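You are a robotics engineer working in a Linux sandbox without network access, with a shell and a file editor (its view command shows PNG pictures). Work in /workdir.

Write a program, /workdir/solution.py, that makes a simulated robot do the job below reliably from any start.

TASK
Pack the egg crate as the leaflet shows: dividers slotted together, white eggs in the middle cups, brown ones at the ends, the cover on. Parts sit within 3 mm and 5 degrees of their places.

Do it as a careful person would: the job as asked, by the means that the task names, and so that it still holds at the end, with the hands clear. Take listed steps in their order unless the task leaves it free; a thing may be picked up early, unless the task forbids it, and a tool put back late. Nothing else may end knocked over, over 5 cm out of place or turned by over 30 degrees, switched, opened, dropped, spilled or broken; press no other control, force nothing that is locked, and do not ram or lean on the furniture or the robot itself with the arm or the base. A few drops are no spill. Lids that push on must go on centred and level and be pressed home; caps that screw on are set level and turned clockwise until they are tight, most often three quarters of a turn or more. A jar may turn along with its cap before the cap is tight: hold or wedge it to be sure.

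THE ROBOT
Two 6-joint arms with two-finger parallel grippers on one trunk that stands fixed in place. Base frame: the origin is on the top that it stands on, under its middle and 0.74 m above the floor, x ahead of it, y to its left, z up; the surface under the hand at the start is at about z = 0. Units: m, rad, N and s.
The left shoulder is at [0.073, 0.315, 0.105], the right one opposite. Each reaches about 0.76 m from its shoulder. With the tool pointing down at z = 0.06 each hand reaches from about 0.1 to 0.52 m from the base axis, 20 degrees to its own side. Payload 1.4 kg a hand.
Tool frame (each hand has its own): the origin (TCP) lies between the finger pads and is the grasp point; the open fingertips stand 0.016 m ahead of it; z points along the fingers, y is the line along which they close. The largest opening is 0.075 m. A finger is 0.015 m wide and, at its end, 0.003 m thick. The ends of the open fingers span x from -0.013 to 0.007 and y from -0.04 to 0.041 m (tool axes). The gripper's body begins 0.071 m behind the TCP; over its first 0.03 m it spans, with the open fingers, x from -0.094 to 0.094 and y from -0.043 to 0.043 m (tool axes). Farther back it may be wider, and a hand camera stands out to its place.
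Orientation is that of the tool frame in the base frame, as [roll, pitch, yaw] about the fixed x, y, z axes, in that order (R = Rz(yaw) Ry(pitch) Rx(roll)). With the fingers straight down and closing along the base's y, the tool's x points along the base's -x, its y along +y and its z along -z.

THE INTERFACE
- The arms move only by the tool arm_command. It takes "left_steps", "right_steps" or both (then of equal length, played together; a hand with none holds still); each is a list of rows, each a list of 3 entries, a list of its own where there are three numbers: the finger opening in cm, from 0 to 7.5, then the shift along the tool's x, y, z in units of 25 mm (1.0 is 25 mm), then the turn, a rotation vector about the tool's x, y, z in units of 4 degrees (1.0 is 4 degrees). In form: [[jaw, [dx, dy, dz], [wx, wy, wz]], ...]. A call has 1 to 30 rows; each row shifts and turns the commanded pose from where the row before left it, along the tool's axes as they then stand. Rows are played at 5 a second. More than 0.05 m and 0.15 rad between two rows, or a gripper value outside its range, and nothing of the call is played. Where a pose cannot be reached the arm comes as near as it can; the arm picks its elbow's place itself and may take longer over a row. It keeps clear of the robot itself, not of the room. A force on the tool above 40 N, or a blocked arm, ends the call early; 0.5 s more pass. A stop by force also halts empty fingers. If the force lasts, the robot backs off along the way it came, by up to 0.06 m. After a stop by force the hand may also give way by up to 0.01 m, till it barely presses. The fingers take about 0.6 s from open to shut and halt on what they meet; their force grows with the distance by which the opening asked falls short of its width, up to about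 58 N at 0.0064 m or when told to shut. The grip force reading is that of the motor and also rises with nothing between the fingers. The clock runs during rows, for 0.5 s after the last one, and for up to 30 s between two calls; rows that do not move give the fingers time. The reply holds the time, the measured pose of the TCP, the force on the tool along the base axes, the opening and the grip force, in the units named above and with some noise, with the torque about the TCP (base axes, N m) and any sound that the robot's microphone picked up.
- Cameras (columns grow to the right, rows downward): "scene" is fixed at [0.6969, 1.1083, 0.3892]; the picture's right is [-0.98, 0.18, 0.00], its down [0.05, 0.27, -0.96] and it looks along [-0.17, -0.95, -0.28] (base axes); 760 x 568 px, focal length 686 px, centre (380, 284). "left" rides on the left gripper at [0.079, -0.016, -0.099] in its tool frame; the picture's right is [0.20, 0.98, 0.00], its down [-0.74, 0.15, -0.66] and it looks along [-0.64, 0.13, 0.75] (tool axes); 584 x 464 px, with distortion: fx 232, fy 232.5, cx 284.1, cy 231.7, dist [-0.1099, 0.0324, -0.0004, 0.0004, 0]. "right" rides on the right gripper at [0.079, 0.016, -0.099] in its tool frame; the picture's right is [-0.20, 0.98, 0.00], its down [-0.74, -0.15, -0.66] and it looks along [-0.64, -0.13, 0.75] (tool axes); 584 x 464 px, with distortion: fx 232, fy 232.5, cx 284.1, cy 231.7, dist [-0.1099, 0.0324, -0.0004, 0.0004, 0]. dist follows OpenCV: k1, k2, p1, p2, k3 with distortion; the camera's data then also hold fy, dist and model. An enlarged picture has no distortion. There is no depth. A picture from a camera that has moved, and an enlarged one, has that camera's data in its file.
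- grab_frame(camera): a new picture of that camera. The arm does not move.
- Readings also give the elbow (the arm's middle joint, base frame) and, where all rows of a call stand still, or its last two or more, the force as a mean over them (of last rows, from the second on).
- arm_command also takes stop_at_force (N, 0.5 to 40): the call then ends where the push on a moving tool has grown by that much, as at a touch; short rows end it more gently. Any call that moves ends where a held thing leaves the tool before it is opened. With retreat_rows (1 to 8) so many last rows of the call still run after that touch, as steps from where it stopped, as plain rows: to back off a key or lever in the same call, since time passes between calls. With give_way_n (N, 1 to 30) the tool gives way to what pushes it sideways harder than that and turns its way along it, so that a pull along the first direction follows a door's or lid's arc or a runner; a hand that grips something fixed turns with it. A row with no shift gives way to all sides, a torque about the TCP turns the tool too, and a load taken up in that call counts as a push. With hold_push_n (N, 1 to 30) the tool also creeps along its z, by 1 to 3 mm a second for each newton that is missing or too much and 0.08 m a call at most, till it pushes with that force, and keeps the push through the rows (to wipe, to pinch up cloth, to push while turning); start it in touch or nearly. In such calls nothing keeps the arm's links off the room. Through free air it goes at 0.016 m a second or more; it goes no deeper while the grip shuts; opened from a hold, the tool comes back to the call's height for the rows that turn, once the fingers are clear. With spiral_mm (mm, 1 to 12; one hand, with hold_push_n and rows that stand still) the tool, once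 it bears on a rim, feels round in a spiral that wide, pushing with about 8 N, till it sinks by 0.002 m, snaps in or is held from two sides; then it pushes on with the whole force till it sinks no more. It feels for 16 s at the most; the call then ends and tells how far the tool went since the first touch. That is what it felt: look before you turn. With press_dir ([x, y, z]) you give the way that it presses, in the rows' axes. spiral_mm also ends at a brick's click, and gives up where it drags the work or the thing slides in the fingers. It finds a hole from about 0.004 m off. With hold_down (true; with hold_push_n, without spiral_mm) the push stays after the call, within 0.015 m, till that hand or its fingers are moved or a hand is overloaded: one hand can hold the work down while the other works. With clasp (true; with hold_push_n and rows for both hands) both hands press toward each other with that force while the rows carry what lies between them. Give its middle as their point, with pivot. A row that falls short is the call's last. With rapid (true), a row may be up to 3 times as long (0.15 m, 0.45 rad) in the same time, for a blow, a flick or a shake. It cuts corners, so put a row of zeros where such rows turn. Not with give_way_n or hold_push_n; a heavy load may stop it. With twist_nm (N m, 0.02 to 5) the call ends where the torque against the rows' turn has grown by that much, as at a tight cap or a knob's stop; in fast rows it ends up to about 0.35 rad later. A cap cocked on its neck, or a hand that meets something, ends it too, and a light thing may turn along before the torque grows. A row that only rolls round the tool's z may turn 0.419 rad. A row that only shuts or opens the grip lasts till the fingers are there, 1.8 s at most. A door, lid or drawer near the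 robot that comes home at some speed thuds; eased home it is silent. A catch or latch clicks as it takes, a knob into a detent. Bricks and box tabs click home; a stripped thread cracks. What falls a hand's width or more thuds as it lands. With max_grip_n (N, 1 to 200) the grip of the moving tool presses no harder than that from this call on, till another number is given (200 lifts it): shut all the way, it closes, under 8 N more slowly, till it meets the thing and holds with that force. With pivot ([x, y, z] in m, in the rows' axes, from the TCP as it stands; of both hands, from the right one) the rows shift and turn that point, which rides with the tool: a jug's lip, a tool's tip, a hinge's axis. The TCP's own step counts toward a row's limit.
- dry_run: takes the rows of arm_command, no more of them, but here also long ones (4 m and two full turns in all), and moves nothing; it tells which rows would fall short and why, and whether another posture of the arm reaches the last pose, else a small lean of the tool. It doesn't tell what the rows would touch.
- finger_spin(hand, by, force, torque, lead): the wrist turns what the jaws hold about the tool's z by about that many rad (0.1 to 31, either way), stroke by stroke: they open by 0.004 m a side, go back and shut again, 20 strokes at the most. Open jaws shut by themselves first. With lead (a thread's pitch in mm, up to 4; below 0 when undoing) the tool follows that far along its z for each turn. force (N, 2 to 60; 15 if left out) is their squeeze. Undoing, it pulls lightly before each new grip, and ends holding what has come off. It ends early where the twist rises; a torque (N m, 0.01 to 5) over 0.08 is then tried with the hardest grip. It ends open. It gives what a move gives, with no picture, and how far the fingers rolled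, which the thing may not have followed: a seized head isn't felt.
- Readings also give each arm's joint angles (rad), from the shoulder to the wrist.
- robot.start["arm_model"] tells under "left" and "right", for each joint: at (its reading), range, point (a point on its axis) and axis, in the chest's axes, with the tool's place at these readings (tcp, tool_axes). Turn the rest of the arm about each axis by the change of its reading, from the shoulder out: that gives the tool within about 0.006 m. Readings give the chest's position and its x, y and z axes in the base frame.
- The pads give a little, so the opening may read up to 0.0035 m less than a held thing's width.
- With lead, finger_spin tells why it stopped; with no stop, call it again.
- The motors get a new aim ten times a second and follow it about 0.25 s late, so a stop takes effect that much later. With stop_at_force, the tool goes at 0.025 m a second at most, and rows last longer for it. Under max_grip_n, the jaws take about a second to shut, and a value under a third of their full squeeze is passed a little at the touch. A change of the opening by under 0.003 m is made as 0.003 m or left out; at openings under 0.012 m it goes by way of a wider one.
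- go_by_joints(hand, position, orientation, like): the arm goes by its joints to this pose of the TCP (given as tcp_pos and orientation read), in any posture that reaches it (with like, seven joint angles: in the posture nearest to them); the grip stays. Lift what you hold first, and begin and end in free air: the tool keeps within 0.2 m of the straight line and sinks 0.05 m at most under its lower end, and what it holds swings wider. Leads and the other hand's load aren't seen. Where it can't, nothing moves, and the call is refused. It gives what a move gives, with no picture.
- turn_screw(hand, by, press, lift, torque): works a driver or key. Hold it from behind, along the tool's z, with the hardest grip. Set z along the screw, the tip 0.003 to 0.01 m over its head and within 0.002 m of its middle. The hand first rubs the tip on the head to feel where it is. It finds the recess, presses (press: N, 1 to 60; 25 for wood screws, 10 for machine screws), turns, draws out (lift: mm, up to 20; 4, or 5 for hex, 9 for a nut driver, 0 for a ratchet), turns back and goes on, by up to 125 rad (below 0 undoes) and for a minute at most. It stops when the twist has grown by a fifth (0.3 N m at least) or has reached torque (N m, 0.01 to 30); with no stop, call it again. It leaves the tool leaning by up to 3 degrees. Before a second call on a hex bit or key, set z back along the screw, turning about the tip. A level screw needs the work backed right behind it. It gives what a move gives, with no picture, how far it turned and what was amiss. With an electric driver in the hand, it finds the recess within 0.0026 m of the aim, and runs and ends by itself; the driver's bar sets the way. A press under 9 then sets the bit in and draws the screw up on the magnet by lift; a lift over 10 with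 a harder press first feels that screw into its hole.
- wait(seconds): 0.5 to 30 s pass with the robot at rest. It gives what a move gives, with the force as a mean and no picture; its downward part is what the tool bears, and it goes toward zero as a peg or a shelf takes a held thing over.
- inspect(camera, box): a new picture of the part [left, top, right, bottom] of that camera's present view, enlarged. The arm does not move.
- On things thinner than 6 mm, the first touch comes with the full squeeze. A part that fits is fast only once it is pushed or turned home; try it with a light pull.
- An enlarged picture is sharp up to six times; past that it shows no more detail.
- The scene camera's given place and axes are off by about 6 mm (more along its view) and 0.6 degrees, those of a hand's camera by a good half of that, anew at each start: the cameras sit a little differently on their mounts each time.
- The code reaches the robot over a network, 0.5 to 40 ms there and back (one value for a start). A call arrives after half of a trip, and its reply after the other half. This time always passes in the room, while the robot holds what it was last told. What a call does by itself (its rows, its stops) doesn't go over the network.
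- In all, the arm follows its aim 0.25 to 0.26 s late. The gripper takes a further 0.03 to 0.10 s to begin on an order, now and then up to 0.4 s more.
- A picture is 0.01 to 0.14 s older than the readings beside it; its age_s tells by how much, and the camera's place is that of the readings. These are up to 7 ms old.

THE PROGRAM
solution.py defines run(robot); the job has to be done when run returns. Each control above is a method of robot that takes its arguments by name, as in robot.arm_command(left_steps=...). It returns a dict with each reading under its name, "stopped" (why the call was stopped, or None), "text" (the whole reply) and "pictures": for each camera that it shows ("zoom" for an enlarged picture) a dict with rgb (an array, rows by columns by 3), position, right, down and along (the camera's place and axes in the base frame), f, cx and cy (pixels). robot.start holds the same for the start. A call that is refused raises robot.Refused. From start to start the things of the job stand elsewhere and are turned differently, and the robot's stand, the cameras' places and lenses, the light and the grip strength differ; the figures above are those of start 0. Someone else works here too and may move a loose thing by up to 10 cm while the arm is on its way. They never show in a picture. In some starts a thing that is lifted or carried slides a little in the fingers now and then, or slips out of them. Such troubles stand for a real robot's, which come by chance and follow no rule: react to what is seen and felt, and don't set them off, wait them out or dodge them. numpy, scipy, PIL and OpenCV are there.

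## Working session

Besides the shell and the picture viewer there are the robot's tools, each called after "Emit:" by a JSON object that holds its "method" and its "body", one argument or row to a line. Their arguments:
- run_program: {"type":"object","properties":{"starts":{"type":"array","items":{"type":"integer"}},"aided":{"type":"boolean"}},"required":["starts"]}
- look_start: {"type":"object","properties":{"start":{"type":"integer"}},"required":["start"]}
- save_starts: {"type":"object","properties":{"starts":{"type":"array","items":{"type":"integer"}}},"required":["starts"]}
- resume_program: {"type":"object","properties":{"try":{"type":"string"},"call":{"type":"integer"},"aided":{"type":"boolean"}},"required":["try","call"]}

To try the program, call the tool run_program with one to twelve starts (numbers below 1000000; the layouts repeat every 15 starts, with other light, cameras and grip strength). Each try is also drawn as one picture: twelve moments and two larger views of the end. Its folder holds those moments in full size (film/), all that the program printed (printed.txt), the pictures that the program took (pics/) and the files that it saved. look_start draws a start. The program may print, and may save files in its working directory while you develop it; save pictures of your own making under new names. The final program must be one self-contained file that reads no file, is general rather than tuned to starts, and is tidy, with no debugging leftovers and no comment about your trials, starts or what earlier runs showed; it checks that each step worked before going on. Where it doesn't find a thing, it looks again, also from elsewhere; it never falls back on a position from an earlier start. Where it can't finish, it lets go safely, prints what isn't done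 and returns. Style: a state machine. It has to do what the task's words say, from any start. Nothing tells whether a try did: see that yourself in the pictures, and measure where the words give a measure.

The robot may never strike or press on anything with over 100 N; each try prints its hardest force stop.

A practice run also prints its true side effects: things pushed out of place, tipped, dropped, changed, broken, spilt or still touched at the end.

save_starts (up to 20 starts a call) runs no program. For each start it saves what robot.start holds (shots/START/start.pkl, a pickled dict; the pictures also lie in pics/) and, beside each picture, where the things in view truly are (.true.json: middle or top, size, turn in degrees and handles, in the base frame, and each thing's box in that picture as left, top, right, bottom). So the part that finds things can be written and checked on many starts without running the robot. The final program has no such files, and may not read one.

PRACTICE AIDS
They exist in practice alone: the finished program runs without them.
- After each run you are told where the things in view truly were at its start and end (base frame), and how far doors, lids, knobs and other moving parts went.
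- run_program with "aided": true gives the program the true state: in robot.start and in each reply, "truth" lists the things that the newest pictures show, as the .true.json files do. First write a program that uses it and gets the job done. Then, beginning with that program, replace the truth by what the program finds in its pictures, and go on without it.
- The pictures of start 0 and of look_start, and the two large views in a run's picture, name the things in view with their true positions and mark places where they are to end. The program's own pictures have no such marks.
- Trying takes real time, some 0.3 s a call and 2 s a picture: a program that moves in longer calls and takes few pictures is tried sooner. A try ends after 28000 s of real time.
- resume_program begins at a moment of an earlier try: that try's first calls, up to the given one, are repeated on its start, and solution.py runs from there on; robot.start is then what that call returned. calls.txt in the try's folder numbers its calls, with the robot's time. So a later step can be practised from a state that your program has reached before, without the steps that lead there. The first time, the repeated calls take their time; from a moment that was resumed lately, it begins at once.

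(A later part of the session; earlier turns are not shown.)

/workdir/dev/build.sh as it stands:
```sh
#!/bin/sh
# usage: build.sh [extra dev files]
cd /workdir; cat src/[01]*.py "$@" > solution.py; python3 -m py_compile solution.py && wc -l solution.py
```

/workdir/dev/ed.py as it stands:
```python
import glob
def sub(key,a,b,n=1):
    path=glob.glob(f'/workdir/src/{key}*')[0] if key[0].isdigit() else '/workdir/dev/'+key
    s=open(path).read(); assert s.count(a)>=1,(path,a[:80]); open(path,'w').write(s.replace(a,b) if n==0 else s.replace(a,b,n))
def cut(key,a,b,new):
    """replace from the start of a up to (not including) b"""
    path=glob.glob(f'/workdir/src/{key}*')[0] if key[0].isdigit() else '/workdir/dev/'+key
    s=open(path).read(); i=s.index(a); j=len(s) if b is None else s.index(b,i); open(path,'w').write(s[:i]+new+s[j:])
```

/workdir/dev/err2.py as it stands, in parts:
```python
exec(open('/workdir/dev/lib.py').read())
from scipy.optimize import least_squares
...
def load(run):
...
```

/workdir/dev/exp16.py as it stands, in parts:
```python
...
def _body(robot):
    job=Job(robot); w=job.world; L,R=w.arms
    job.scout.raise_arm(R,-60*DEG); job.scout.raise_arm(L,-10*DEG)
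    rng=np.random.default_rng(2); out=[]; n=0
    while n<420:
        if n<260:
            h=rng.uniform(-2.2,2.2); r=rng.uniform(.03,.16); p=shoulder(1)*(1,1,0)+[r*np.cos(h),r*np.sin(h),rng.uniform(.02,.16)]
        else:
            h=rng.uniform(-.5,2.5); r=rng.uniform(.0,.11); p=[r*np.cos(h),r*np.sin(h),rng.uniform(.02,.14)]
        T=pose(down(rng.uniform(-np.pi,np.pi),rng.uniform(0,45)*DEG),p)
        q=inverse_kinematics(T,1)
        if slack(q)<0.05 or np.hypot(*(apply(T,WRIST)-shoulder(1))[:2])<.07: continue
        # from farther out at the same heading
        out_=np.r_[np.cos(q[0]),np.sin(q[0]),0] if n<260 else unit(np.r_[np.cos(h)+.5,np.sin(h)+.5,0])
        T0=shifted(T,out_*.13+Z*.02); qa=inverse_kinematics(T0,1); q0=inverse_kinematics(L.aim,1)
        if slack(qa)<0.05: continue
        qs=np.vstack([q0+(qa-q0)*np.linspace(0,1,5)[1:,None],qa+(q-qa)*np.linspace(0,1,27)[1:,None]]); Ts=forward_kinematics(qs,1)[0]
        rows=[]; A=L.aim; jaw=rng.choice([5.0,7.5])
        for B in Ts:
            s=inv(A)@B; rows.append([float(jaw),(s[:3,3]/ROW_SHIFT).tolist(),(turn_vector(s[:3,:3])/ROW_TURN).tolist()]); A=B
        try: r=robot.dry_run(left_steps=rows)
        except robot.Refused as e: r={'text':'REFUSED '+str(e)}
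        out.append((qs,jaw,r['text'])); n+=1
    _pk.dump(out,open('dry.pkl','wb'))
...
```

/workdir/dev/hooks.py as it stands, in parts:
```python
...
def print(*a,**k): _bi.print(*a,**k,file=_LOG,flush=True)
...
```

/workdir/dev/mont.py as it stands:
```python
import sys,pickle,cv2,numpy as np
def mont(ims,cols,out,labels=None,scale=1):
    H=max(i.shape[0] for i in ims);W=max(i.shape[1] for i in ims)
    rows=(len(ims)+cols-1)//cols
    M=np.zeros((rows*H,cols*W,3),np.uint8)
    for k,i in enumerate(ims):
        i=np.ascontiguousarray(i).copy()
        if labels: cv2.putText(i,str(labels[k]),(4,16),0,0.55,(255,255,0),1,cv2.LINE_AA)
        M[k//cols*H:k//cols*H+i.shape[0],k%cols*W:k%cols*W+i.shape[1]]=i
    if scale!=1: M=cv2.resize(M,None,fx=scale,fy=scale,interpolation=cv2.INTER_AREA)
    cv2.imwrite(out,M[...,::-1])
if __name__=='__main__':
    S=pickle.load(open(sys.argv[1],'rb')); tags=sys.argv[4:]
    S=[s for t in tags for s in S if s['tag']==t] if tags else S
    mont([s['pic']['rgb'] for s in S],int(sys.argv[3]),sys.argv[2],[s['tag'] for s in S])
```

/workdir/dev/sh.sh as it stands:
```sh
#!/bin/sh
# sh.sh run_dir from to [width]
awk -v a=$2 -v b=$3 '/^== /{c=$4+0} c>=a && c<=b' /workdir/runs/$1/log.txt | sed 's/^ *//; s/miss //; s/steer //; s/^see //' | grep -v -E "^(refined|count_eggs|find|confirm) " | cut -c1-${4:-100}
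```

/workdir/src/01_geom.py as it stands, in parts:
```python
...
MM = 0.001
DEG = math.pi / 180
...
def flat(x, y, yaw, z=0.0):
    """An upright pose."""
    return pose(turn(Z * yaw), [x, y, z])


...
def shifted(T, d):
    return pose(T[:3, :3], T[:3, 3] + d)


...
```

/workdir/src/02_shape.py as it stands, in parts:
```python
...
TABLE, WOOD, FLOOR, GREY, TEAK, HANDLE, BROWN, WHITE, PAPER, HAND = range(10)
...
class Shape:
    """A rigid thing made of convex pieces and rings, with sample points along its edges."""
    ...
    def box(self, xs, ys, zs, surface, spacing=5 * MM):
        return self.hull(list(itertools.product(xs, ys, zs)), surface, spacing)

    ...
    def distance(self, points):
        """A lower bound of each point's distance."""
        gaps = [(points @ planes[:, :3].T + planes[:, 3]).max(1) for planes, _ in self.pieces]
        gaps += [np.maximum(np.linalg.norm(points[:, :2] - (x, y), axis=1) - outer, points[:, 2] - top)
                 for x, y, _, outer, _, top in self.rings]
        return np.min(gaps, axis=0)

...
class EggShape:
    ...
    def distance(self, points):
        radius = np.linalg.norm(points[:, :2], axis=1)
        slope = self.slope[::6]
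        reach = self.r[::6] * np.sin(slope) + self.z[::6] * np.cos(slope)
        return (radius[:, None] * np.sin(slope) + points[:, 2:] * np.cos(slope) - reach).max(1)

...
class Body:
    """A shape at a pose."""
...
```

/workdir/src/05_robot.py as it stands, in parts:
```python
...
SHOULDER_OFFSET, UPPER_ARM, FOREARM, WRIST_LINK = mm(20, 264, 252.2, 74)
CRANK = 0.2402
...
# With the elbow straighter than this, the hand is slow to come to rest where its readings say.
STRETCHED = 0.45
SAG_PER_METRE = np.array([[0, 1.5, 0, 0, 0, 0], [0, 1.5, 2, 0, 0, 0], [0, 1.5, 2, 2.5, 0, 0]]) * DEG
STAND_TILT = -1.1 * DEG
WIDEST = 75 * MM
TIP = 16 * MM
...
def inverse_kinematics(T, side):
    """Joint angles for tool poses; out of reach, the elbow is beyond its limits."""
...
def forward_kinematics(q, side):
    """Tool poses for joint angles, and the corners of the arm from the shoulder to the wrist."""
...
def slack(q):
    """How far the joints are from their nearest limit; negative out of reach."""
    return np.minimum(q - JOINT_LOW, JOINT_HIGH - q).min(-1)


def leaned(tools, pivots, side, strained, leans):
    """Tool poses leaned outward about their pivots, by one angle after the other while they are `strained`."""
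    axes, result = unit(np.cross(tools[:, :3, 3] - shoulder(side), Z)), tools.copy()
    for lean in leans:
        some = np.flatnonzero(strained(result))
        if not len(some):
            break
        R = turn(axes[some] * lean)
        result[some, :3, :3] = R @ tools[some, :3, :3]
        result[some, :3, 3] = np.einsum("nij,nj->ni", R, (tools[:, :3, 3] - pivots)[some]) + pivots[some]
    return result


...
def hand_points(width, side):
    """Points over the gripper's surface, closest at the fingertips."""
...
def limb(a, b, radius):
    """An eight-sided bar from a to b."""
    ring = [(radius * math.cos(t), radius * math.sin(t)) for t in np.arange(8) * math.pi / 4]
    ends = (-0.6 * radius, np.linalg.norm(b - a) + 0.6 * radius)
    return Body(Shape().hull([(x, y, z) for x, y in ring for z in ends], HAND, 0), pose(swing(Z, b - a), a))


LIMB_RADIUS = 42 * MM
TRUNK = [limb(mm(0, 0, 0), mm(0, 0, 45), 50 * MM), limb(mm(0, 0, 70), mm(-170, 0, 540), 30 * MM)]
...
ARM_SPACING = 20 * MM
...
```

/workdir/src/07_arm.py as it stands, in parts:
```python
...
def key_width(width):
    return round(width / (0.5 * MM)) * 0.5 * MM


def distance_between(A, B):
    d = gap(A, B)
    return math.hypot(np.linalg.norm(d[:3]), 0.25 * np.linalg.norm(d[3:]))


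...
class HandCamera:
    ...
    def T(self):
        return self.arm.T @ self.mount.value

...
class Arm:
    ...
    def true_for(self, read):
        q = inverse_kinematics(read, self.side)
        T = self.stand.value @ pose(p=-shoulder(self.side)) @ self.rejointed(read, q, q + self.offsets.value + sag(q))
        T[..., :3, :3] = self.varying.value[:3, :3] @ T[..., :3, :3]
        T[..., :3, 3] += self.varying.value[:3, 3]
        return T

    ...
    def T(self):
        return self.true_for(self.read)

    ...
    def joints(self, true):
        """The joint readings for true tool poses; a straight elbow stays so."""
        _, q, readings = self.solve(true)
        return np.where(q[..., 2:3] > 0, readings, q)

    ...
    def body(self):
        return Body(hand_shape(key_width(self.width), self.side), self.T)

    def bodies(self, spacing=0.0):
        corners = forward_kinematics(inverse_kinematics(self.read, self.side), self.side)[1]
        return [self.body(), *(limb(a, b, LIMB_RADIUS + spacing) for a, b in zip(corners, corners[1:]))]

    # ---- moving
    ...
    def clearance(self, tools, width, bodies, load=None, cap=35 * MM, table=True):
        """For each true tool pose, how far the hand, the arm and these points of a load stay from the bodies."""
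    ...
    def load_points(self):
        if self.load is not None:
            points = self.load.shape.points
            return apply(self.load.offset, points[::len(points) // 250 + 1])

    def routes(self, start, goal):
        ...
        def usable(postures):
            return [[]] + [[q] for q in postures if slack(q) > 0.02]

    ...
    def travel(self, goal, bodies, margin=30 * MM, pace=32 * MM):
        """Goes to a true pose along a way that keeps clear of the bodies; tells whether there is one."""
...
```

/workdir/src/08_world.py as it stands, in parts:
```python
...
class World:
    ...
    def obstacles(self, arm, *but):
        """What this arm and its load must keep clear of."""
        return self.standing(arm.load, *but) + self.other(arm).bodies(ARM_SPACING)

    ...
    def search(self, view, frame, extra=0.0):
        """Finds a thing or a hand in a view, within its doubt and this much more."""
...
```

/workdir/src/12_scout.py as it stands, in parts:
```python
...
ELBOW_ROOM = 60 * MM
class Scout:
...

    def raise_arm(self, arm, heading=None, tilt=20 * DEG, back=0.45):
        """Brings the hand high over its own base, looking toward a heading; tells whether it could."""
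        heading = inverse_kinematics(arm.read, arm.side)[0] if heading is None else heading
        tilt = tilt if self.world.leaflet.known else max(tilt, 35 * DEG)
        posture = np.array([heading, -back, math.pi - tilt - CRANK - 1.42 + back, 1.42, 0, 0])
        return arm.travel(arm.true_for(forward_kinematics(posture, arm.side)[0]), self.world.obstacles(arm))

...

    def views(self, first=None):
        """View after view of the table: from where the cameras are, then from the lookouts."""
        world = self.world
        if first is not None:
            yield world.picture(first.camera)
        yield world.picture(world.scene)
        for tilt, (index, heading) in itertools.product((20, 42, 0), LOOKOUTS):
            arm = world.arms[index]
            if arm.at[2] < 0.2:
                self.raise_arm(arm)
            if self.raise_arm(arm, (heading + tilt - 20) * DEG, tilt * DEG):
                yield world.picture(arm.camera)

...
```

```bash
cd /workdir; cat src/10_survey.py
```

```text
# ---------------------------------------------------------------- the survey

BALL = EggShape(BROWN, 24 * MM, 24 * MM, 0.0)
PERCHES = mm(*itertools.product(range(-114, 115, 6), range(-72, 73, 6), [37]))
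PUSHED, MISREAD = resting(12 * MM, 6 * DEG), spread(8 * MM, 2 * DEG)
# How a divider may stand in or on its slot, along its own axes.
ASKEW = spread(mm(4, 0.7, 5), np.array([3, 4, 0.7]) * DEG)
# The share of its edges that must show for a thing to count as found.
PROOF = {"leaflet": 0.7, "cover": 0.55, "crate": 0.6, "board": 0.5, "rack": 0.55}


def along_ray(view, point, share):
    """Doubt about a point's distance from the camera."""
    ray = np.r_[point - view.eye, 0, 0, 0] * share
    return np.outer(ray, ray)


def in_sight(eye, point, bodies):
    return cast_all(bodies, eye, unit(point - eye)[None])[0][0] > np.linalg.norm(point - eye)


class Stance:
    """A guess at how an egg rests, with the support that the views so far give it. On the table it stands
    or lies; `perched` on the board or the crate it may point any way."""

    def __init__(self, T, perched, doubt=spread(4 * MM, 14 * DEG), support=0.0):
        self.T, self.perched, self.doubt, self.support = T, perched, doubt, support

    @staticmethod
    def all_at(point, perched):
        tilts = ((0, 1), (35, 6), (70, 8), (105, 8), (140, 6), (175, 1)) if perched else ((0, 1), (84, 8))
        return [Stance(pose(turn(Z * 2 * math.pi * k / count) @ turn(Y * tilt * DEG), point), perched)
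                for tilt, count in tilts for k in range(count)]

    @property
    def merit(self):
        tilt = angle(self.T[:3, 2], Z)
        return self.support - (0.03 * tilt if self.perched else 0.5 * max(0, min(tilt, abs(tilt - 90 * DEG) - 15 * DEG)))

    def refined(self, view, shape, others, stray=2 * MM):
        """The guess after this view; on the table, set down along the line of sight."""
        doubt = self.doubt + spread([stray, stray, 2 * MM], 2 * DEG) + along_ray(view, self.T[:3, 3], 0.03)
        fit = search_pose(view, Body(shape, self.T), doubt, others)
        if fit.info is None:
            return self
        axis, point = fit.T[:3, 2], fit.T[:3, 3]
        R = turn(Z * math.atan2(axis[1], axis[0])) @ turn(Y * angle(axis, Z))
        if not self.perched:
            point = view.on_level(view.project(point), -shape.support(-R[2:])[0] @ R[2])
        shift, doubt = mm(4, 4, 4 if self.perched else 1), np.linalg.inv(np.linalg.inv(doubt) + fit.info / 9)
        return Stance(pose(R, point), self.perched, block_diag(np.diag(shift ** 2), doubt[3:, 3:]), self.support + fit.support)


class Survey:
    """Finds the things in whatever views it is given. `strays` are eggs that have been seen from one side only."""

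    def __init__(self, world):
        self.world, self.strays = world, set()

    def missing(self):
        world = self.world
        names = [thing.name for thing in world.things if not thing.found and thing.name not in EGGS]
        return names + [kind for kind, count in EGG_COUNT.items() for _ in range(count - len(world.named(kind)))]

    def eggs_missing(self):
        return any(name in EGGS for name in self.missing())

    def take_in(self, view):
        world = self.world
        if view.camera is not world.scene and view.camera.arm.load is None:
            world.observe(view, view.camera.arm)
        for thing in reversed(world.large):
            if thing.known and thing.holder is Table:
                self.follow(view, thing)
        tones = Tones(view, world.occluders(view))
        for thing in world.large:
            if not thing.found and self.find(tones, thing):
                view.T = view.camera.T
                tones = Tones(view, world.occluders(view))
        if world.board.known and world.named("egg"):
            self.count_eggs(tones)
        for holder in (world.crate, world.rack):
            if holder.known and set(DIVIDERS) & set(self.missing()):
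                self.count_dividers(view.camera, holder)
        view.T = view.camera.T
        if self.eggs_missing() and not world.named("egg"):
            self.find_perched(view)
        if len(world.named(*EGGS)) < sum(EGG_COUNT.values()):
            self.find_strays(Tones(view, world.occluders(view)))
        if not self.eggs_missing():
            world.things = [thing for thing in world.things if thing.name != "egg"]

    # ---- the large things

    def follow(self, view, thing, dim=False):
        """Keeps up with a large thing, and tells whether it shows. A loose one counts as missing once it is
        seen not to be there. Less of it has to show where it is `dim`, in the shadow of the hand."""
        world, least = self.world, PROOF[thing.name] - (0.3 if dim else 0.1)
        if thing in (world.board, world.rack):
            return world.observe(view, thing, least, None if dim or view.camera is world.scene else MISREAD)
        seen = world.observe(view, thing, least, PUSHED)
        if seen is False:
            seen = thing.found = self.confirm(view.camera, thing, thing.T, world.chart.doubt(thing, view.camera) + PUSHED)
        return seen

    def find(self, tones, thing):
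        world, view = self.world, tones.view
        shape, others = world.whole(thing), world.occluders(view)
        two_sided = thing is world.leaflet or thing is not world.board and world.contents(thing)
        azimuths = tuple((np.arange(30 if two_sided else 15) + 0.5) * 12 * DEG)
        fits = []
        for _, T in likely_poses(tones, shape, self.level(thing), azimuths, 15 * MM, 0.3)[:4]:
            if thing is world.crate and two_sided and T[:3, 0] @ thing.T[:3, 0] < 0:
                T = T @ flat(0, 0, math.pi)
            doubt = spread(mm(10, 10, 3), np.array([1.5, 1.5, 6]) * DEG) + along_ray(view, T[:3, 3], 0.05)
            fits.append(search_pose(view, Body(shape, T), doubt, others))
            if fits[-1].support > 0.8 and thing is not world.rack:
                break
        fits = [fit for fit in fits if fit.support > PROOF[thing.name] - 0.15 and fit.count > 100]
        for fit in sorted(fits, key=lambda fit: -fit.support)[:2]:
            doubt = spread(2 * MM, 1.5 * DEG) + along_ray(view, fit.T[:3, 3], 0.02)
            if self.confirm(view.camera, thing, fit.T, doubt):
                return True
        return False

    def level(self, thing):
        return CRATE_FEET if thing is self.world.crate else 0.0

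    def confirm(self, camera, thing, T, doubt):
        """Looks for a large thing about pose T in an enlarged view, and enters it if it is there."""
        world = self.world
        body = Body(world.whole(thing), T)
        view = world.picture(camera, body)
        others = world.occluders(view, thing, *world.contents(thing))
        fit = search_pose(view, body, doubt, others)
        if thing is world.rack:
            flipped = search_pose(view, Body(body.shape, T @ flat(0, 0, math.pi)), doubt, others)
            fit = max(fit, flipped, key=lambda fit: fit.support)
        else:
            fit = world.fit_alone(view, thing, fit.T, doubt, others)
        if fit.support < PROOF[thing.name] or fit.count < 100 or angle(fit.T[:3, 2], Z) > 8 * DEG:
            return False
        thing.put(Table, flat(*fit.T[:2, 3], yaw_of(fit.T), self.level(thing)), resting(0.1, 20 * DEG))
        world.accept(view, thing, fit)
        return True

    def count_dividers(self, camera, holder):
        """Looks for lost dividers in the free slots of the crate or the rack."""
        world = self.world
        view = world.picture(camera, Body(world.whole(holder), holder.T), 60 * MM)
        for slot in world.slots + world.goals if world.observe(view, holder, 0.4) else ():
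            lost = [thing for thing in world.things if thing.name == slot.kind in DIVIDERS and not thing.found]
            if lost and slot.holder is holder and not world.occupant(slot):
                fit = search_pose(view, Body(lost[0].shape, slot.T), turned(ASKEW, slot.T), world.occluders(view))
                if fit.support > 0.55 and fit.count > 80:
                    lost[0].put(holder, inv(holder.T) @ fit.T, spread(1.5 * MM, 1 * DEG), slot)

    # ---- the eggs

    def colour_of(self, view, point, table):
        """Tells a white egg from a brown one by the colour about its middle."""
        spots = point + np.cross(unit(point - view.eye), DRAWS[:40, :3]) * 5 * MM + Z * 6 * MM
        colours = sample(view.smooth(1.0), view.project(spots)[None])[0] - table
        return "brown" if np.median(colours[:, 1:].sum(1)) > 0.68 else "white"

    def count_eggs(self, tones):
        """Settles what is in those cups of the board that show well."""
        world, board = self.world, self.world.board
        cups = [stand_in.place for stand_in in world.named("egg")]
        if not any(tones.view.inside(tones.view.project(cup.T[:3, 3]), 20) for cup in cups):
            return
        view = world.picture(tones.view.camera, Body(world.whole(board), board.T), 30 * MM)
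        if not world.observe(view, board, 0.4):
            return
        for cup in sorted(cups, key=lambda cup: np.linalg.norm(cup.T[:3, 3] - view.eye)):
            stand_in, middle = world.occupant(cup), cup.T[:3, 3]
            others, colour = world.occluders(view, stand_in), self.colour_of(view, middle, tones.table)
            if not view.inside(view.project(middle), 20) or not in_sight(view.eye, middle + Z * 6 * MM, others):
                continue
            fit = search_pose(view, Body(SHAPES[colour], cup.T), spread(1 * MM, 3 * DEG), others)
            full = fit.support > 0.55 and fit.count > 22 and colour in self.missing()
            if full or fit.support < 0.3 and fit.expected >= 30:
                world.things.remove(stand_in)
            if full:
                world.seat(world.add(colour), cup, cup.offset)

    def find_strays(self, tones):
        taken = []
        for _, T in likely_poses(tones, BALL, 24 * MM, (math.pi,), 6 * MM, 0.45)[:4]:
            point = T[:3, 3]
            kind = self.colour_of(tones.view, point, tones.table)
            if kind in self.missing() and all(np.linalg.norm(point - other) > 40 * MM for other in taken):
                taken.append(point)
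                self.confirm_egg(tones.view.camera, kind, point, Table)

    def find_perched(self, view):
        """Looks for lost eggs anywhere on the board and the crate."""
        world = self.world
        for holder, kind in itertools.product((world.board, world.crate), EGG_COUNT):
            if holder.known and kind in self.missing():
                tones = Tones(view, world.occluders(view, world.board, world.crate))
                points = apply(holder.T, PERCHES)
                discs = points[:, None] + np.cross(unit(points - view.eye)[:, None], unit(DRAWS[:50, :3])) * 19 * MM
                scores = tones.shell(kind, discs).mean(1)
                if scores.max() > 0.4:
                    self.confirm_egg(view.camera, kind, points[scores.argmax()], holder)

    def confirm_egg(self, camera, kind, point, holder):
        """Looks for an egg about a point in an enlarged view, and enters it if it is there."""
        world = self.world
        view = world.picture(camera, Body(BALL, pose(p=point)))
        others = world.occluders(view)
        guesses = [guess.refined(view, SHAPES[kind], others) for guess in Stance.all_at(point, holder is not Table)]
        best = max(guesses, key=lambda guess: guess.merit)
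        if best.support > 0.6:
            egg = world.add(kind)
            egg.put(holder, inv(holder.T) @ best.T, turned(best.doubt + spread(mm(5, 5, 0), 3 * DEG), inv(holder.T)))
            self.strays.add(egg)
```

```bash
cd /workdir; cp -r src bak/src_037; cat src/04_parts.py | sed -n 1,86p; grep -n "def distance" -A14 src/02_shape.py; grep -n "def box" -A6 src/02_shape.py; grep -n "standing(" src/*
```

```text
# ---------------------------------------------------------------- the parts

def mm(*values):
    return np.array(values, float) * MM


CRATE_FEET, FLOOR_Z, WALL_Z = mm(3, 8, 24)
DIVIDER_HEIGHT = 26 * MM
HALF_LENGTH = {"long": 91.5 * MM, "short": 61.5 * MM}
CRATE_CUPS = [mm(x, y, 38) for x in (-60, 0, 60) for y in (-30, 30)]
BOARD_CUPS = [mm(x, y, 38) for x in (-78, 0, 78) for y in (-39, 39)]
# Divider frames lie in the middle of the lower edge, x along the divider.
RACK_SLOTS = [("long", flat(0, 45 * MM, 0, 6 * MM)), ("short", flat(0, 0, 0, 6 * MM)),
              ("short", flat(0, -45 * MM, 0, 6 * MM))]
CRATE_SLOTS = [("long", flat(0, 0, 0, FLOOR_Z)), ("short", flat(-30 * MM, 0, math.pi / 2, FLOOR_Z)),
               ("short", flat(30 * MM, 0, math.pi / 2, FLOOR_Z))]


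def crate_shape():
    shape = Shape().box(mm(-107, 107), mm(-77, 77), mm(0.7, 7.4), WOOD)
    shape.box(mm(-88, 88), mm(-58, 58), mm(1, 8), FLOOR, 0)
    for s in (-1, 1):
        shape.box(mm(-97, 97), s * mm(62.5, 67), mm(7, 24), WOOD)
        shape.box(s * mm(92.5, 97), mm(-67, 67), mm(7, 24), WOOD)
        for span in (mm(-92.5, -32.7), mm(-27.3, 27.3), mm(32.7, 92.5)):
            shape.box(span, s * mm(58, 62.5), mm(7, 24), WOOD)
        for span in (mm(-62.5, -2.7), mm(2.7, 62.5)):
            shape.box(s * mm(88, 92.5), span, mm(7, 24), WOOD)
    for x, y, _ in CRATE_CUPS:
        shape.ring(x, y, *mm(15.5, 21, 8, 21))
    return shape


def divider_shape(kind):
    shape, end = Shape(), HALF_LENGTH[kind] / MM - 0.15
    teeth = [(-end, -32.6), (-27.4, 27.4), (32.6, end)] if kind == "long" else [(-end, -2.6), (2.6, end)]
    outlines = [[(-end, 0), (end, 0), (end, 12.5), (-end, 12.5)]]
    outlines += [[(a, 12.5), (b, 12.5), (b, 23.4), (b - 2.6, 26), (a + 2.6, 26), (a, 23.4)] for a, b in teeth]
    for outline in outlines:
        shape.hull([mm(x, y, z if kind == "long" else 26 - z) for x, z in outline for y in (-2, 2)], TEAK, 3 * MM, 8)
    return shape


def rack_shape():
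    shape = Shape().box(mm(-40, 40), mm(-65, 65), mm(0.5, 5.6), WOOD)
    for y, s, t in itertools.product((-45, 0, 45), (-1, 1), (-1, 1)):
        shape.box(s * mm(12.2, 23.7), mm(y + 3.4 * t, y + 10.9 * t), mm(5.6, 13.8), WOOD)
    return shape


def board_shape():
    shape = Shape().box(mm(-115, 115), mm(-71.5, 71.5), mm(0.5, 5.8), WOOD)
    for x, y, _ in BOARD_CUPS:
        shape.ring(x, y, *mm(15.5, 21, 6, 19))
    return shape


def cover_shape():
    shape = Shape()
    wall = ((0, 0), (0, 66), (6, 66), (6, 2.6), (3, 0))
    for s in (-1, 1):
        shape.hull([mm(x, s * (74.5 - d), z) for x in (-104.5, 104.5) for d, z in wall], WOOD)
        shape.hull([mm(s * (104.5 - d), y, z) for y in (-74.5, 74.5) for d, z in wall], WOOD)
        shape.box(mm(-104.4, 104.4), s * mm(52.6, 74.4), mm(66, 70.8), WOOD)
    shape.box(mm(-104.4, 104.4), mm(-12.9, 12.9), mm(66, 70.8), WOOD)
    return shape.box(mm(-39.2, 39.2), mm(-7.4, 7.4), mm(70.8, 92.2), HANDLE)


def leaflet_shape():
    """A tent of card; it is known by the drawings on its face."""
    side = ((-97, 0), (-97, 4), (52, 266), (58, 264), (97, 0))
    shape = Shape().hull([mm(x, y, z) for x in (-210, 210) for y, z in side], PAPER, 0)
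    up, out = unit([0, 149, 262]), unit([0, -262, 149])
    for drawing in (((56, 15), (56, 113), (194.5, 113), (194.5, 15)),
                    ((-95, 47), (-93, 78), (-60, 127), (39, 94), (40, 67), (7, 13)),
                    ((-199, 47), (-198, 68), (-177, 100), (-109, 77), (-109, 57), (-131, 25)),
                    ((-199, 182), (-177, 221), (-109, 199), (-131, 159))):
        shape.hull([mm(x, -97, 4) + (s * up + d * out) * MM for x, s in drawing for d in (-1, 0.2)], FLOOR, 6 * MM)
    return shape


SHAPES = {"leaflet": leaflet_shape(), "cover": cover_shape(), "crate": crate_shape(), "board": board_shape(),
          "rack": rack_shape(), "long": divider_shape("long"), "short": divider_shape("short"),
          "brown": EggShape(BROWN), "white": EggShape(WHITE), "egg": EggShape(BROWN)}
EGG_COUNT = {"white": 2, "brown": 4}
55:    def distance(self, points):
56-        """A lower bound of each point's distance."""
57-        gaps = [(points @ planes[:, :3].T + planes[:, 3]).max(1) for planes, _ in self.pieces]
58-        gaps += [np.maximum(np.linalg.norm(points[:, :2] - (x, y), axis=1) - outer, points[:, 2] - top)
59-                 for x, y, _, outer, _, top in self.rings]
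60-        return np.min(gaps, axis=0)
61-
62-    def cast(self, eye, rays):
63-        """Distance, normal and surface of the first hit of each ray."""
64-        dist, normal, surface = np.full(len(rays), np.inf), np.zeros_like(rays), np.zeros(len(rays), int)
65-
66-        def take(hit, t, n, kind):
67-            hit = hit & (t > 0) & (t < dist)
68-            dist[hit], normal[hit], surface[hit] = t[hit], np.broadcast_to(n, rays.shape)[hit], kind
69-
--
121:    def distance(self, points):
122-        radius = np.linalg.norm(points[:, :2], axis=1)
123-        slope = self.slope[::6]
124-        reach = self.r[::6] * np.sin(slope) + self.z[::6] * np.cos(slope)
125-        return (radius[:, None] * np.sin(slope) + points[:, 2:] * np.cos(slope) - reach).max(1)
126-
127-    def cast(self, eye, rays):
128-        """Meets each ray with the ellipsoid that is as wide as the egg at that height."""
129-        t = -rays @ eye
130-        for _ in range(3):
131-            swell = 1 + self.taper * np.clip((eye[2] + t * rays[:, 2]) / self.axes[2], -1, 1)
132-            axes = self.axes * np.c_[swell, swell, np.ones(len(rays))] - 0.2 * MM
133-            o, d = eye / axes, rays / axes
134-            a, b = (d * d).sum(1), (d * o).sum(1)
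135-            root = b * b - a * ((o * o).sum(1) - 1)
--
178:    def distance(self, points, cap):
179-        """Each point's distance, counted up to `cap`."""
180-        local = apply(inv(self.T), points)
181-        near = ((local > self.low - cap) & (local < self.high + cap)).all(-1)
182-        result = np.full(near.shape, cap)
183-        if near.any():
184-            result[near] = np.minimum(self.shape.distance(local[near]), cap)
185-        return result
186-
187-
188-def cast_all(bodies, eye, rays):
189-    """First hits among the bodies: distance, normal, surface and the body's index (-1: the table)."""
190-    dist, normal = np.full(len(rays), np.inf), np.tile(Z, (len(rays), 1))
191-    surface, index = np.full(len(rays), TABLE), np.full(len(rays), -1)
192-    for k, body in enumerate(bodies):
40:    def box(self, xs, ys, zs, surface, spacing=5 * MM):
41-        return self.hull(list(itertools.product(xs, ys, zs)), surface, spacing)
42-
43-    def ring(self, x, y, inner, outer, bottom, top):
44-        self.rings.append((x, y, inner, outer, bottom, top))
45-        self.corners = np.vstack([self.corners, [x, y, top]])
46-        a = np.linspace(0, 2 * math.pi, 24, endpoint=False)
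src/08_world.py:67:    def standing(self, *but):
src/08_world.py:72:        return self.standing(arm.load, *but) + self.other(arm).bodies(ARM_SPACING)
src/08_world.py:75:        bodies = self.standing(*but)
src/11_plan.py:108:        least, bodies = min(handling.least, 0.0) / 4 + 0.5 * MM, self.world.standing(thing)
src/11_plan.py:115:        bodies = self.world.standing(thing) + [Body(thing.shape, T)] * (thing is self.world.cover)
src/11_plan.py:175:        bare, bodies = np.zeros(grid.shape[:2], bool), world.standing(cover)
src/11_plan.py:199:        bodies = world.standing(cover)
src/12_scout.py:64:        bodies = world.standing(thing, *world.contents(thing))
src/12_scout.py:69:            for k in np.flatnonzero((room > 0.12) & (arm.clearance(tools, WIDEST, [*world.standing(), PARKED[-arm.side]]) > 28 * MM)):
```

```bash
cd /workdir; cat > /tmp/e.py <<'EOF'
exec(open('/workdir/dev/ed.py').read())
sub('04','''EGG_COUNT = {"white": 2, "brown": 4}''','''EGG_COUNT = {"white": 2, "brown": 4}
# The bench stands against a wall. The board and the rack are screwed down lengthwise, this far from it.
WALL = Shape().box((0, 0.5), (-2, 2), (-0.1, 1.5), PAPER, 0)
FROM_WALL = {"board": 475 * MM, "rack": 515 * MM}''')
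sub('08','''    def standing(self, *but):
        return [thing.body() for thing in self.things if thing.known and thing not in but] + TRUNK
''','''    def bodies(self, *but):
        return [thing.body() for thing in self.things if thing.known and thing not in but]

    def standing(self, *but):
        """All that stands still: the things, the trunk and, once it is known, the wall that the robot faces."""
        walls = []
        for fixture in (self.board, self.rack):
            if fixture.known:
                back = fixture.T[:3, 1] * np.sign(fixture.T[0, 1])
                foot = fixture.at + back * FROM_WALL[fixture.name]
                walls.append(Body(WALL, flat(foot[0], foot[1], math.atan2(back[1], back[0]))))
        return self.bodies(*but) + TRUNK + walls[:1]
''')
sub('08','''        bodies = self.standing(*but)
        for arm''','''        bodies = self.bodies(*but) + TRUNK
        for arm''')
sub('07','''    def bodies(self, spacing=0.0):
        corners = forward_kinematics(inverse_kinematics(self.read, self.side), self.side)[1]
        return [self.body(), *(limb(a, b, LIMB_RADIUS + spacing) for a, b in zip(corners, corners[1:]))]
''','''    def bodies(self, spacing=0.0, tool=None):
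        """The hand and the limbs, as they stand or for another true pose of the tool."""
        tool = self.T if tool is None else tool
        corners = forward_kinematics(self.joints(tool), self.side)[1]
        return [Body(self.body().shape, tool), *(limb(a, b, LIMB_RADIUS + spacing) for a, b in zip(corners, corners[1:]))]
''')
sub('07','''            return [[]] + [[q] for q in postures if slack(q) > 0.02]''','''            return [[]] + [[q] for q in postures if slack(q) > 0.02 and outreach(q) > LEAST_OUTREACH]''')
sub('05','''def leaned(''','''def outreach(q):
    """How far the wrist is from the axis about which the arm swings."""
    slopes = np.cumsum(q[..., 1:4], -1) + (0, 0, CRANK)
    return SHOULDER_OFFSET + np.sin(slopes) @ (UPPER_ARM, FOREARM, WRIST_LINK)


def leaned(''')
sub('05','''STRETCHED = 0.45
''','''STRETCHED = 0.45
# With the wrist nearer than this to the swing's axis, the arm can't follow its rows.
LEAST_OUTREACH = 90 * MM
''')
cut('12','    def raise_arm(','    def views(','''    def aloft(self, arm, heading, tilt, back=0.45):
        """The tool's pose high over the arm's base, looking toward a heading; None if there is no room for it."""
        posture = np.array([heading, -back, math.pi - tilt - CRANK - 1.42 + back, 1.42, 0, 0])
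        tool = arm.true_for(forward_kinematics(posture, arm.side)[0])
        return tool if arm.clearance(tool[None], WIDEST, self.world.standing(arm.load))[0] > 25 * MM else None

    def raise_arm(self, arm, heading=None, tilt=20 * DEG):
        """Brings the hand aloft; tells whether it could."""
        heading = inverse_kinematics(arm.read, arm.side)[0] if heading is None else heading
        tool = self.aloft(arm, heading, tilt if self.world.leaflet.known else max(tilt, 35 * DEG))
        return tool is not None and arm.travel(tool, self.world.obstacles(arm))

    def reach(self, arm, goal):
        """Takes a hand to a pose, the other arm making room if it has to; tells whether there was a way."""
        world, other = self.world, self.world.other(arm)
        tools = np.array([shifted(goal, Z * height) for height in (ELBOW_ROOM, -ELBOW_ROOM / 2)])

        def room(tool):
            return arm.clearance(tools, WIDEST, other.bodies(ARM_SPACING, tool), arm.load_points(), 2 * ELBOW_ROOM, table=False).min()

        if room(other.T) >= ELBOW_ROOM and arm.travel(goal, world.obstacles(arm)):
            return True
        aside = [self.aloft(other, other.side * heading * DEG, 20 * DEG, back)
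                 for heading in range(-30, 136, 15) for back in (0.15, 0.3, 0.45)]
        aside = sorted((tool for tool in aside if tool is not None), key=lambda tool: 0.02 * distance_between(tool, other.T) - room(tool))
        any(other.travel(tool, world.obstacles(other)) for tool in aside[:4])
        return arm.travel(goal, world.obstacles(arm))

''')
EOF
python3 /tmp/e.py; sed -i 's/job.scout.raise_arm(R,-60\*DEG); job.scout.raise_arm(L,-10\*DEG)/job.search(); _bi.print(job.scout.raise_arm(R,-120*DEG), job.scout.raise_arm(L,-10*DEG))/' dev/exp16.py; sh dev/build.sh dev/hooks.py dev/exp16.py
```

```text
2515 solution.py
```

Emit:
{"method": "run_program", "body": {
  "starts": [41],
  "aided": true
}}

```text
start 41: the program ran to its end; ended at 28 s after 434 calls; force stops 0; side effects: none; picture: runs/043_start41/film.png
truly, at the start (base frame, m): egg crate middle [0.334, 0.289, 0.014], turned -134.0 degrees; long divider middle [0.513, 0.506, 0.019], turned -135.0 degrees; short divider middle [0.449, 0.569, 0.019], turned -135.0 degrees; short divider middle [0.481, 0.537, 0.019], turned -135.0 degrees; brown hen egg middle [0.141, 0.086, 0.038], turned -135.0 degrees; white hen egg middle [0.196, 0.141, 0.038], turned -135.0 degrees; brown hen egg middle [0.086, 0.03, 0.038], turned -135.0 degrees; brown hen egg middle [0.141, 0.196, 0.038], turned -135.0 degrees; white hen egg middle [0.03, 0.086, 0.038], turned -135.0 degrees; brown hen egg middle [0.086, 0.141, 0.038], turned -135.0 degrees; crate cover middle [0.635, 0.395, 0.047], turned -13.0 degrees; leaflet middle [0.372, -0.007, 0.133], turned -141.0 degrees
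truly, at the end (base frame, m): egg crate middle [0.334, 0.289, 0.014], turned -134.0 degrees; long divider middle [0.513, 0.506, 0.019], turned -135.0 degrees; short divider middle [0.449, 0.569, 0.019], turned -135.0 degrees; short divider middle [0.481, 0.537, 0.019], turned -135.0 degrees; brown hen egg middle [0.141, 0.086, 0.038], turned -135.0 degrees; white hen egg middle [0.196, 0.141, 0.038], turned -135.0 degrees; brown hen egg middle [0.086, 0.03, 0.038], turned -135.0 degrees; brown hen egg middle [0.141, 0.196, 0.038], turned -135.0 degrees; white hen egg middle [0.03, 0.086, 0.038], turned -135.0 degrees; brown hen egg middle [0.086, 0.141, 0.038], turned -135.0 degrees; crate cover middle [0.635, 0.395, 0.047], turned -13.0 degrees; leaflet middle [0.372, -0.007, 0.133], turned -141.0 degrees
False True
```

```bash
cd /workdir; cat > dev/t16.py <<'EOF'
exec(open('/workdir/dev/lib.py').read())
import re,collections
out=pickle.load(open('/workdir/runs/043_start41/dry.pkl','rb')); out2=pickle.load(open('/workdir/runs/034_start44/dry.pkl','rb'))
rows=[]
for i,(qs,jaw,text) in enumerate(out+[(q,7.5,t) for q,_,t in out2]):
    m=re.search(r'\(row (\d+): (.*?);',text)
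    if m:
        k=int(m[1])-1
        if k<6: continue
        if 'body' in m[2]: rows.append((i,qs[k],jaw,1))
        rows+= [(i,q,jaw,0) for q in qs[max(4,k-6):k]]
    elif 'every' in text: rows+=[(i,q,jaw,0) for q in qs[-6:]]
print(collections.Counter(re.sub(r'[\d.]+','#',x) for o in out for x in re.findall(r'\((row.*?);',o[2])))
Q=np.array([r[1] for r in rows]); bad=np.array([r[3] for r in rows])>0; I=np.array([r[0] for r in rows])
T,C=forward_kinematics(Q,1); H=hand_points(key_width(WIDEST),1); P=H@T[:,:3,:3].swapaxes(1,2)+T[:,None,:3,3]
def seg(P,a,b):
    d=b-a; t=np.clip(((P-a)*d).sum(-1)/(d*d).sum(-1),0,1); return np.linalg.norm(P-a-t[...,None]*d,axis=-1)
D={'foot':TRUNK[0].distance(P,.2),'pole':TRUNK[1].distance(P,.2),'base':TRUNK[2].distance(P,.2),'upper':seg(P,C[:,None,0],C[:,None,1])-LIMB_RADIUS,'fore':seg(P,C[:,None,2],C[:,None,3])-LIMB_RADIUS}
M={k:v.min(1) for k,v in D.items()}
arm=np.concatenate([C[:,1:],*(C[:,2:3]*k+C[:,3:4]*(1-k) for k in (.25,.5,.75))],1)
M['armpole']=TRUNK[1].distance(arm,.2).min(1)-LIMB_RADIUS
keys=[k for k in M if k!='fore']; A=np.array([M[k] for k in keys]); who=A.argmin(0); near=A.min(0)
for j,k in enumerate(keys):
    s=who==j
    print(k,'bad',(s&bad).sum(),np.round(np.percentile(near[s&bad],[0,10,50,75,90,97,100])*1e3) if (s&bad).any() else '', 'ok',(s&~bad).sum(),np.round(np.percentile(near[s&~bad],[0,1,5,25])*1e3) if (s&~bad).any() else '')
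for n in np.flatnonzero(bad&(near>.004))[np.argsort(-near[bad&(near>.004)])][:40]:
    k=keys[who[n]]; pt=H[D[k][n].argmin()] if k in D else 0
    print(k,round(near[n]*1e3),'pt',np.round(pt*1e3),'at',np.round(P[n][D[k][n].argmin()]*1e3) if k in D else '','q',np.round(Q[n],2),{k:round(M[k][n]*1e3) for k in('base','upper','fore')})
pickle.dump((Q,bad),open('/workdir/dev/guard.pkl','wb'))
EOF
python3 dev/t16.py
```

```text
Counter({"row #: the arm would meet the robot's body": 275})
foot bad 29 [-15. -11.  -4.  -1.  20.  95.  99.] ok 770 [-13.  -8.  -1.  14.]
pole bad 199 [-26. -19.  -8.  -4.   1.   5.  13.] ok 1718 [-26. -19. -10.   4.]
base bad 18 [-16. -12.  -7.  -1.   2.   2.   2.] ok 606 [-16.  -9.  -4.  10.]
upper bad 94 [-24. -17.  -4.   2.  19.  24.  26.] ok 919 [-32. -20. -11.   2.]
armpole bad 0  ok 5 [28. 28. 31. 44.]
foot 99 pt [ 14. -66. -72.] at [ 105. -114.  109.] q [-1.37  0.73  0.88  1.   -0.67  1.12] {'base': 200, 'upper': 192, 'fore': -5}
foot 94 pt [ 14. -66. -72.] at [ 104. -108.  126.] q [-1.41  0.78  0.73  1.2  -0.56  1.21] {'base': 200, 'upper': 178, 'fore': -3}
foot 84 pt [ 14. -66. -72.] at [  79. -108.  102.] q [-1.38  0.57  1.2   0.63 -0.59  0.78] {'base': 200, 'upper': 206, 'fore': -10}
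upper 26 pt [-38. -66. -54.] at [ 56. 387. 109.] q [ 1.83 -0.39  2.2   1.18 -0.36  1.83] {'base': 32, 'upper': 26, 'fore': 8}
upper 26 pt [-38.  66. -54.] at [ 97. 221. 113.] q [-1.23 -0.46  2.2   1.16  0.09 -1.51] {'base': 33, 'upper': 26, 'fore': 13}
upper 25 pt [ 14.  66. -54.] at [ 41. 219. 122.] q [-1.47 -0.48  2.14  1.2   0.12 -1.34] {'base': 28, 'upper': 25, 'fore': 12}
upper 24 pt [ 14.  66. -72.] at [ 55. 385. 102.] q [ 1.9  -0.42  2.27  1.01  0.13 -1.26] {'base': 30, 'upper': 24, 'fore': 14}
upper 23 pt [-38.  66. -54.] at [ 58. 385. 101.] q [ 1.57 -0.45  2.24  1.11  0.09 -1.6 ] {'base': 28, 'upper': 23, 'fore': 14}
upper 22 pt [ 14.  66. -54.] at [ 76. 382. 109.] q [ 1.59 -0.47  2.18  1.14  0.2  -1.34] {'base': 31, 'upper': 22, 'fore': 10}
upper 21 pt [ 14.  66. -72.] at [ 72. 382. 104.] q [ 1.52 -0.48  2.26  1.05  0.37 -1.38] {'base': 29, 'upper': 21, 'fore': 7}
upper 21 pt [ 14.  66. -54.] at [ 62. 380. 122.] q [ 1.42 -0.42  2.13  1.16  0.03 -0.76] {'base': 24, 'upper': 21, 'fore': 18}
upper 19 pt [ 14. -66. -72.] at [ 36. 377. 107.] q [ 1.71 -0.43  2.25  1.02 -0.13  1.14] {'base': 30, 'upper': 19, 'fore': 14}
upper 19 pt [ 14.  66. -72.] at [ 74. 379. 103.] q [ 1.21 -0.42  2.27  0.98  0.06 -0.73] {'base': 28, 'upper': 19, 'fore': 17}
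upper 18 pt [-38.  66. -54.] at [ 57. 380. 111.] q [ 1.56 -0.48  2.22  1.17  0.11 -1.6 ] {'base': 24, 'upper': 18, 'fore': 12}
upper 18 pt [ 14. -66. -72.] at [ 87. 225. 112.] q [-1.3  -0.5   2.24  1.11 -0.42  1.44] {'base': 29, 'upper': 18, 'fore': 5}
upper 18 pt [-64.  66. -72.] at [106. 235. 109.] q [-1.11 -0.44  2.29  1.08  0.08 -1.8 ] {'base': 26, 'upper': 18, 'fore': 15}
upper 17 pt [ 14. -66. -72.] at [ 50. 378. 110.] q [ 1.55 -0.5   2.25  1.09 -0.34  1.39] {'base': 24, 'upper': 17, 'fore': 7}
upper 16 pt [-64.  66. -54.] at [103. 236. 111.] q [-1.2  -0.46  2.22  1.17  0.13 -1.83] {'base': 24, 'upper': 16, 'fore': 12}
upper 14 pt [ 14.  66. -72.] at [ 71. 375. 101.] q [ 1.33 -0.54  2.3   1.02  0.44 -1.28] {'base': 23, 'upper': 14, 'fore': 4}
pole 13 pt [-124.  -42. -134.] at [-91.  39. 283.] q [-1.97 -0.22  1.7   1.38  0.   -0.06] {'base': 92, 'upper': 29, 'fore': 20}
pole 12 pt [ 14. -66. -54.] at [-10.  36. 149.] q [-1.88 -0.23  1.85  1.32  0.56 -1.62] {'base': 86, 'upper': 87, 'fore': 3}
upper 12 pt [-12. -66. -72.] at [101. 359.  94.] q [ 1.15 -0.52  2.36  1.02 -0.4   1.46] {'base': 18, 'upper': 12, 'fore': 8}
upper 11 pt [ 14.  66. -54.] at [112. 350. 112.] q [ 0.84 -0.5   2.17  1.32  0.5  -1.75] {'base': 16, 'upper': 11, 'fore': 6}
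pole 11 pt [ 14.  66. -54.] at [-31.  41. 158.] q [-2.13 -0.2   1.81  1.11 -0.22  0.85] {'base': 83, 'upper': 95, 'fore': 9}
upper 10 pt [ 14.  66. -72.] at [ 65. 372. 104.] q [ 1.47 -0.53  2.28  1.12  0.53 -1.49] {'base': 18, 'upper': 10, 'fore': 5}
pole 10 pt [-12. -66. -72.] at [-34.  39. 154.] q [-1.88 -0.22  1.94  1.2   0.14 -1.7 ] {'base': 86, 'upper': 86, 'fore': 11}
upper 9 pt [ 14.  66. -54.] at [ 81. 233. 103.] q [-1.29 -0.52  2.24  1.09  0.16 -1.04] {'base': 17, 'upper': 9, 'fore': 12}
upper 8 pt [ 14.  66. -54.] at [ 71. 365. 120.] q [ 1.06 -0.6   2.21  1.16  0.14 -0.77] {'base': 11, 'upper': 8, 'fore': 13}
pole 6 pt [-38.  66. -54.] at [-33.  35. 176.] q [-1.93 -0.22  1.79  1.31 -0.1   1.4 ] {'base': 91, 'upper': 97, 'fore': 10}
pole 6 pt [ -7. -38.  16.] at [23. 18. 90.] q [-1.37  0.03  1.71  1.   -0.66  1.31] {'base': 167, 'upper': 166, 'fore': 1}
pole 5 pt [-90.  33. -54.] at [26. -7. 94.] q [-1.47  0.04  1.95  0.9  -0.22  1.47] {'base': 134, 'upper': 134, 'fore': 13}
upper 5 pt [-38.  66. -54.] at [ 88. 359. 116.] q [ 0.98 -0.51  2.23  1.26  0.29 -1.85] {'base': 12, 'upper': 5, 'fore': 9}
foot 4 pt [-29. -45. -11.] at [ 5. 52. 73.] q [-1.86 -0.23  2.05  1.06  0.24 -1.45] {'base': 88, 'upper': 77, 'fore': 11}
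```

```bash
cd /workdir; sed -n '304,326p' runs/037_start41/calls.txt | tr '\n' ';'; echo; sh dev/sh.sh 037_start41 303 325 150 | grep -v "^v"; cat dev/t13.py | head -30
```

```text
304 490.6 s inspect;305 494.9 s arm_command;306 494.9 s grab_frame;307 496.4 s arm_command;308 497.8 s arm_command;309 499.1 s arm_command;310 500.8 s inspect;311 502.3 s arm_command;312 502.3 s grab_frame;313 504.1 s arm_command;314 505.4 s arm_command;315 507.0 s inspect;316 509.0 s arm_command;317 509.0 s grab_frame;318 511.1 s arm_command;319 511.2 s grab_frame;320 512.3 s arm_command;321 513.0 s arm_command;322 513.7 s arm_command;323 514.4 s arm_command;324 515.4 s arm_command;325 517.7 s arm_command;
== choose call 303 cpu 101
PLAN left brown at [135.36 201.39  38.59] BY_SHELL cost 3.43 tilt 7 -> egg [140.37  85.24  38.79]
== take call 303 cpu 103
JUMP brown
GLANCE 83.0 -> TRUE d[0.92 1.4  0.73] tilt 85 (est 84.0)
!! left hand out of reach, approached as far as the arm can row 4 (row 4: the arm would meet the robot's body; short by 0.012 m and 0.0 rad)
Setback: the left arm stopped: it fell short.
== recover call 308 cpu 104
== choose call 309 cpu 104
PLAN left brown at [141.95 194.92  38.28] BY_SHELL cost 3.86 tilt 9 -> egg [140.37  85.27  38.77]
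== take call 309 cpu 105
GLANCE 82.8 -> TRUE d[-0.   -0.1   0.26] tilt 85 (est 83.1)
!! left hand out of reach, approached as far as the arm can row 4 (row 4: the arm would meet the robot's body; short by 0.011 m and 0.0 rad)
Setback: the left arm stopped: it fell short.
== recover call 313 cpu 106
== choose call 314 cpu 106
PLAN left brown at [141.99 194.81  38.26] BY_SHELL cost 3.92 tilt 11 -> egg [140.36  85.25  38.77]
== take call 314 cpu 108
GLANCE 83.2 -> TRUE d[ 0.   -0.19  0.26] tilt 85 (est 83.2)
!! left hand out of reach, approached as far as the arm can row 1 (row 1: the arm would meet the robot's body; short by 0.004 m and 0.0 rad)
Setback: the left arm stopped: it fell short.
== recover call 320 cpu 109
!! left hand out of reach, approached as far as the arm can row 1 (row 1: the arm would meet the robot's body; short by 0.005 m and 0.017 rad)
Setback: the left arm stopped: it fell short.
== recover call 321 cpu 109
!! left hand out of reach, approached as far as the arm can row 1 (row 1: the arm would meet the robot's body; short by 0.005 m and 0.017 rad)
Setback: the left arm stopped: it fell short.
== recover call 322 cpu 109
!! left hand out of reach, approached as far as the arm can row 1 (row 1: the arm would meet the robot's body; short by 0.005 m and 0.017 rad)
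Setback: the left arm stopped: it fell short.
== recover call 323 cpu 109
!! left hand out of reach, approached as far as the arm can row 2 (row 2: the arm would meet the robot's body; short by 0.005 m and 0.017 rad)
Setback: the left arm stopped: it fell short.
== retire call 324 cpu 109
Not done: brown, brown, cover not in place.
exec(open('/workdir/dev/fake.py').read())
for n in (3,5,6,8,9,10,12,13,14):
    w=fake_world(n,1); P=Planner(w)
    for e in w.named('brown','white'):
        if e.place: continue
        goals=[(g,0) for g in w.goals if g.kind==e.name]; rests=goals+[(c,0) for c in w.cups if not w.occupant(c)]
        t=time.time(); p=P.direct(e,goals); t1=time.time(); q=P.by_way_of(e,rests,goals); t2=time.time()
        f=lambda p: 'None' if not p else f"{p.arm.name[0]} {hname(p.handling)[3:]} c{p.cost:.2f} pick tilt {angle((e.T@p.hold)[:3,2],-Z)/DEG:.0f} lean {angle(p.rest[:3,2],Z)/DEG:.0f} {p.place.kind} clear {p.arm.clearance((e.T@p.hold)[None],p.handling.opening,w.standing(e))[0]*1e3:.1f}"
        print(n,(e.at*1e3).round(),round(angle(e.T[:3,2],Z)/DEG),'|',f(p),'|',f(q),f'{t1-t:.1f} {t2-t1:.1f}s')
```

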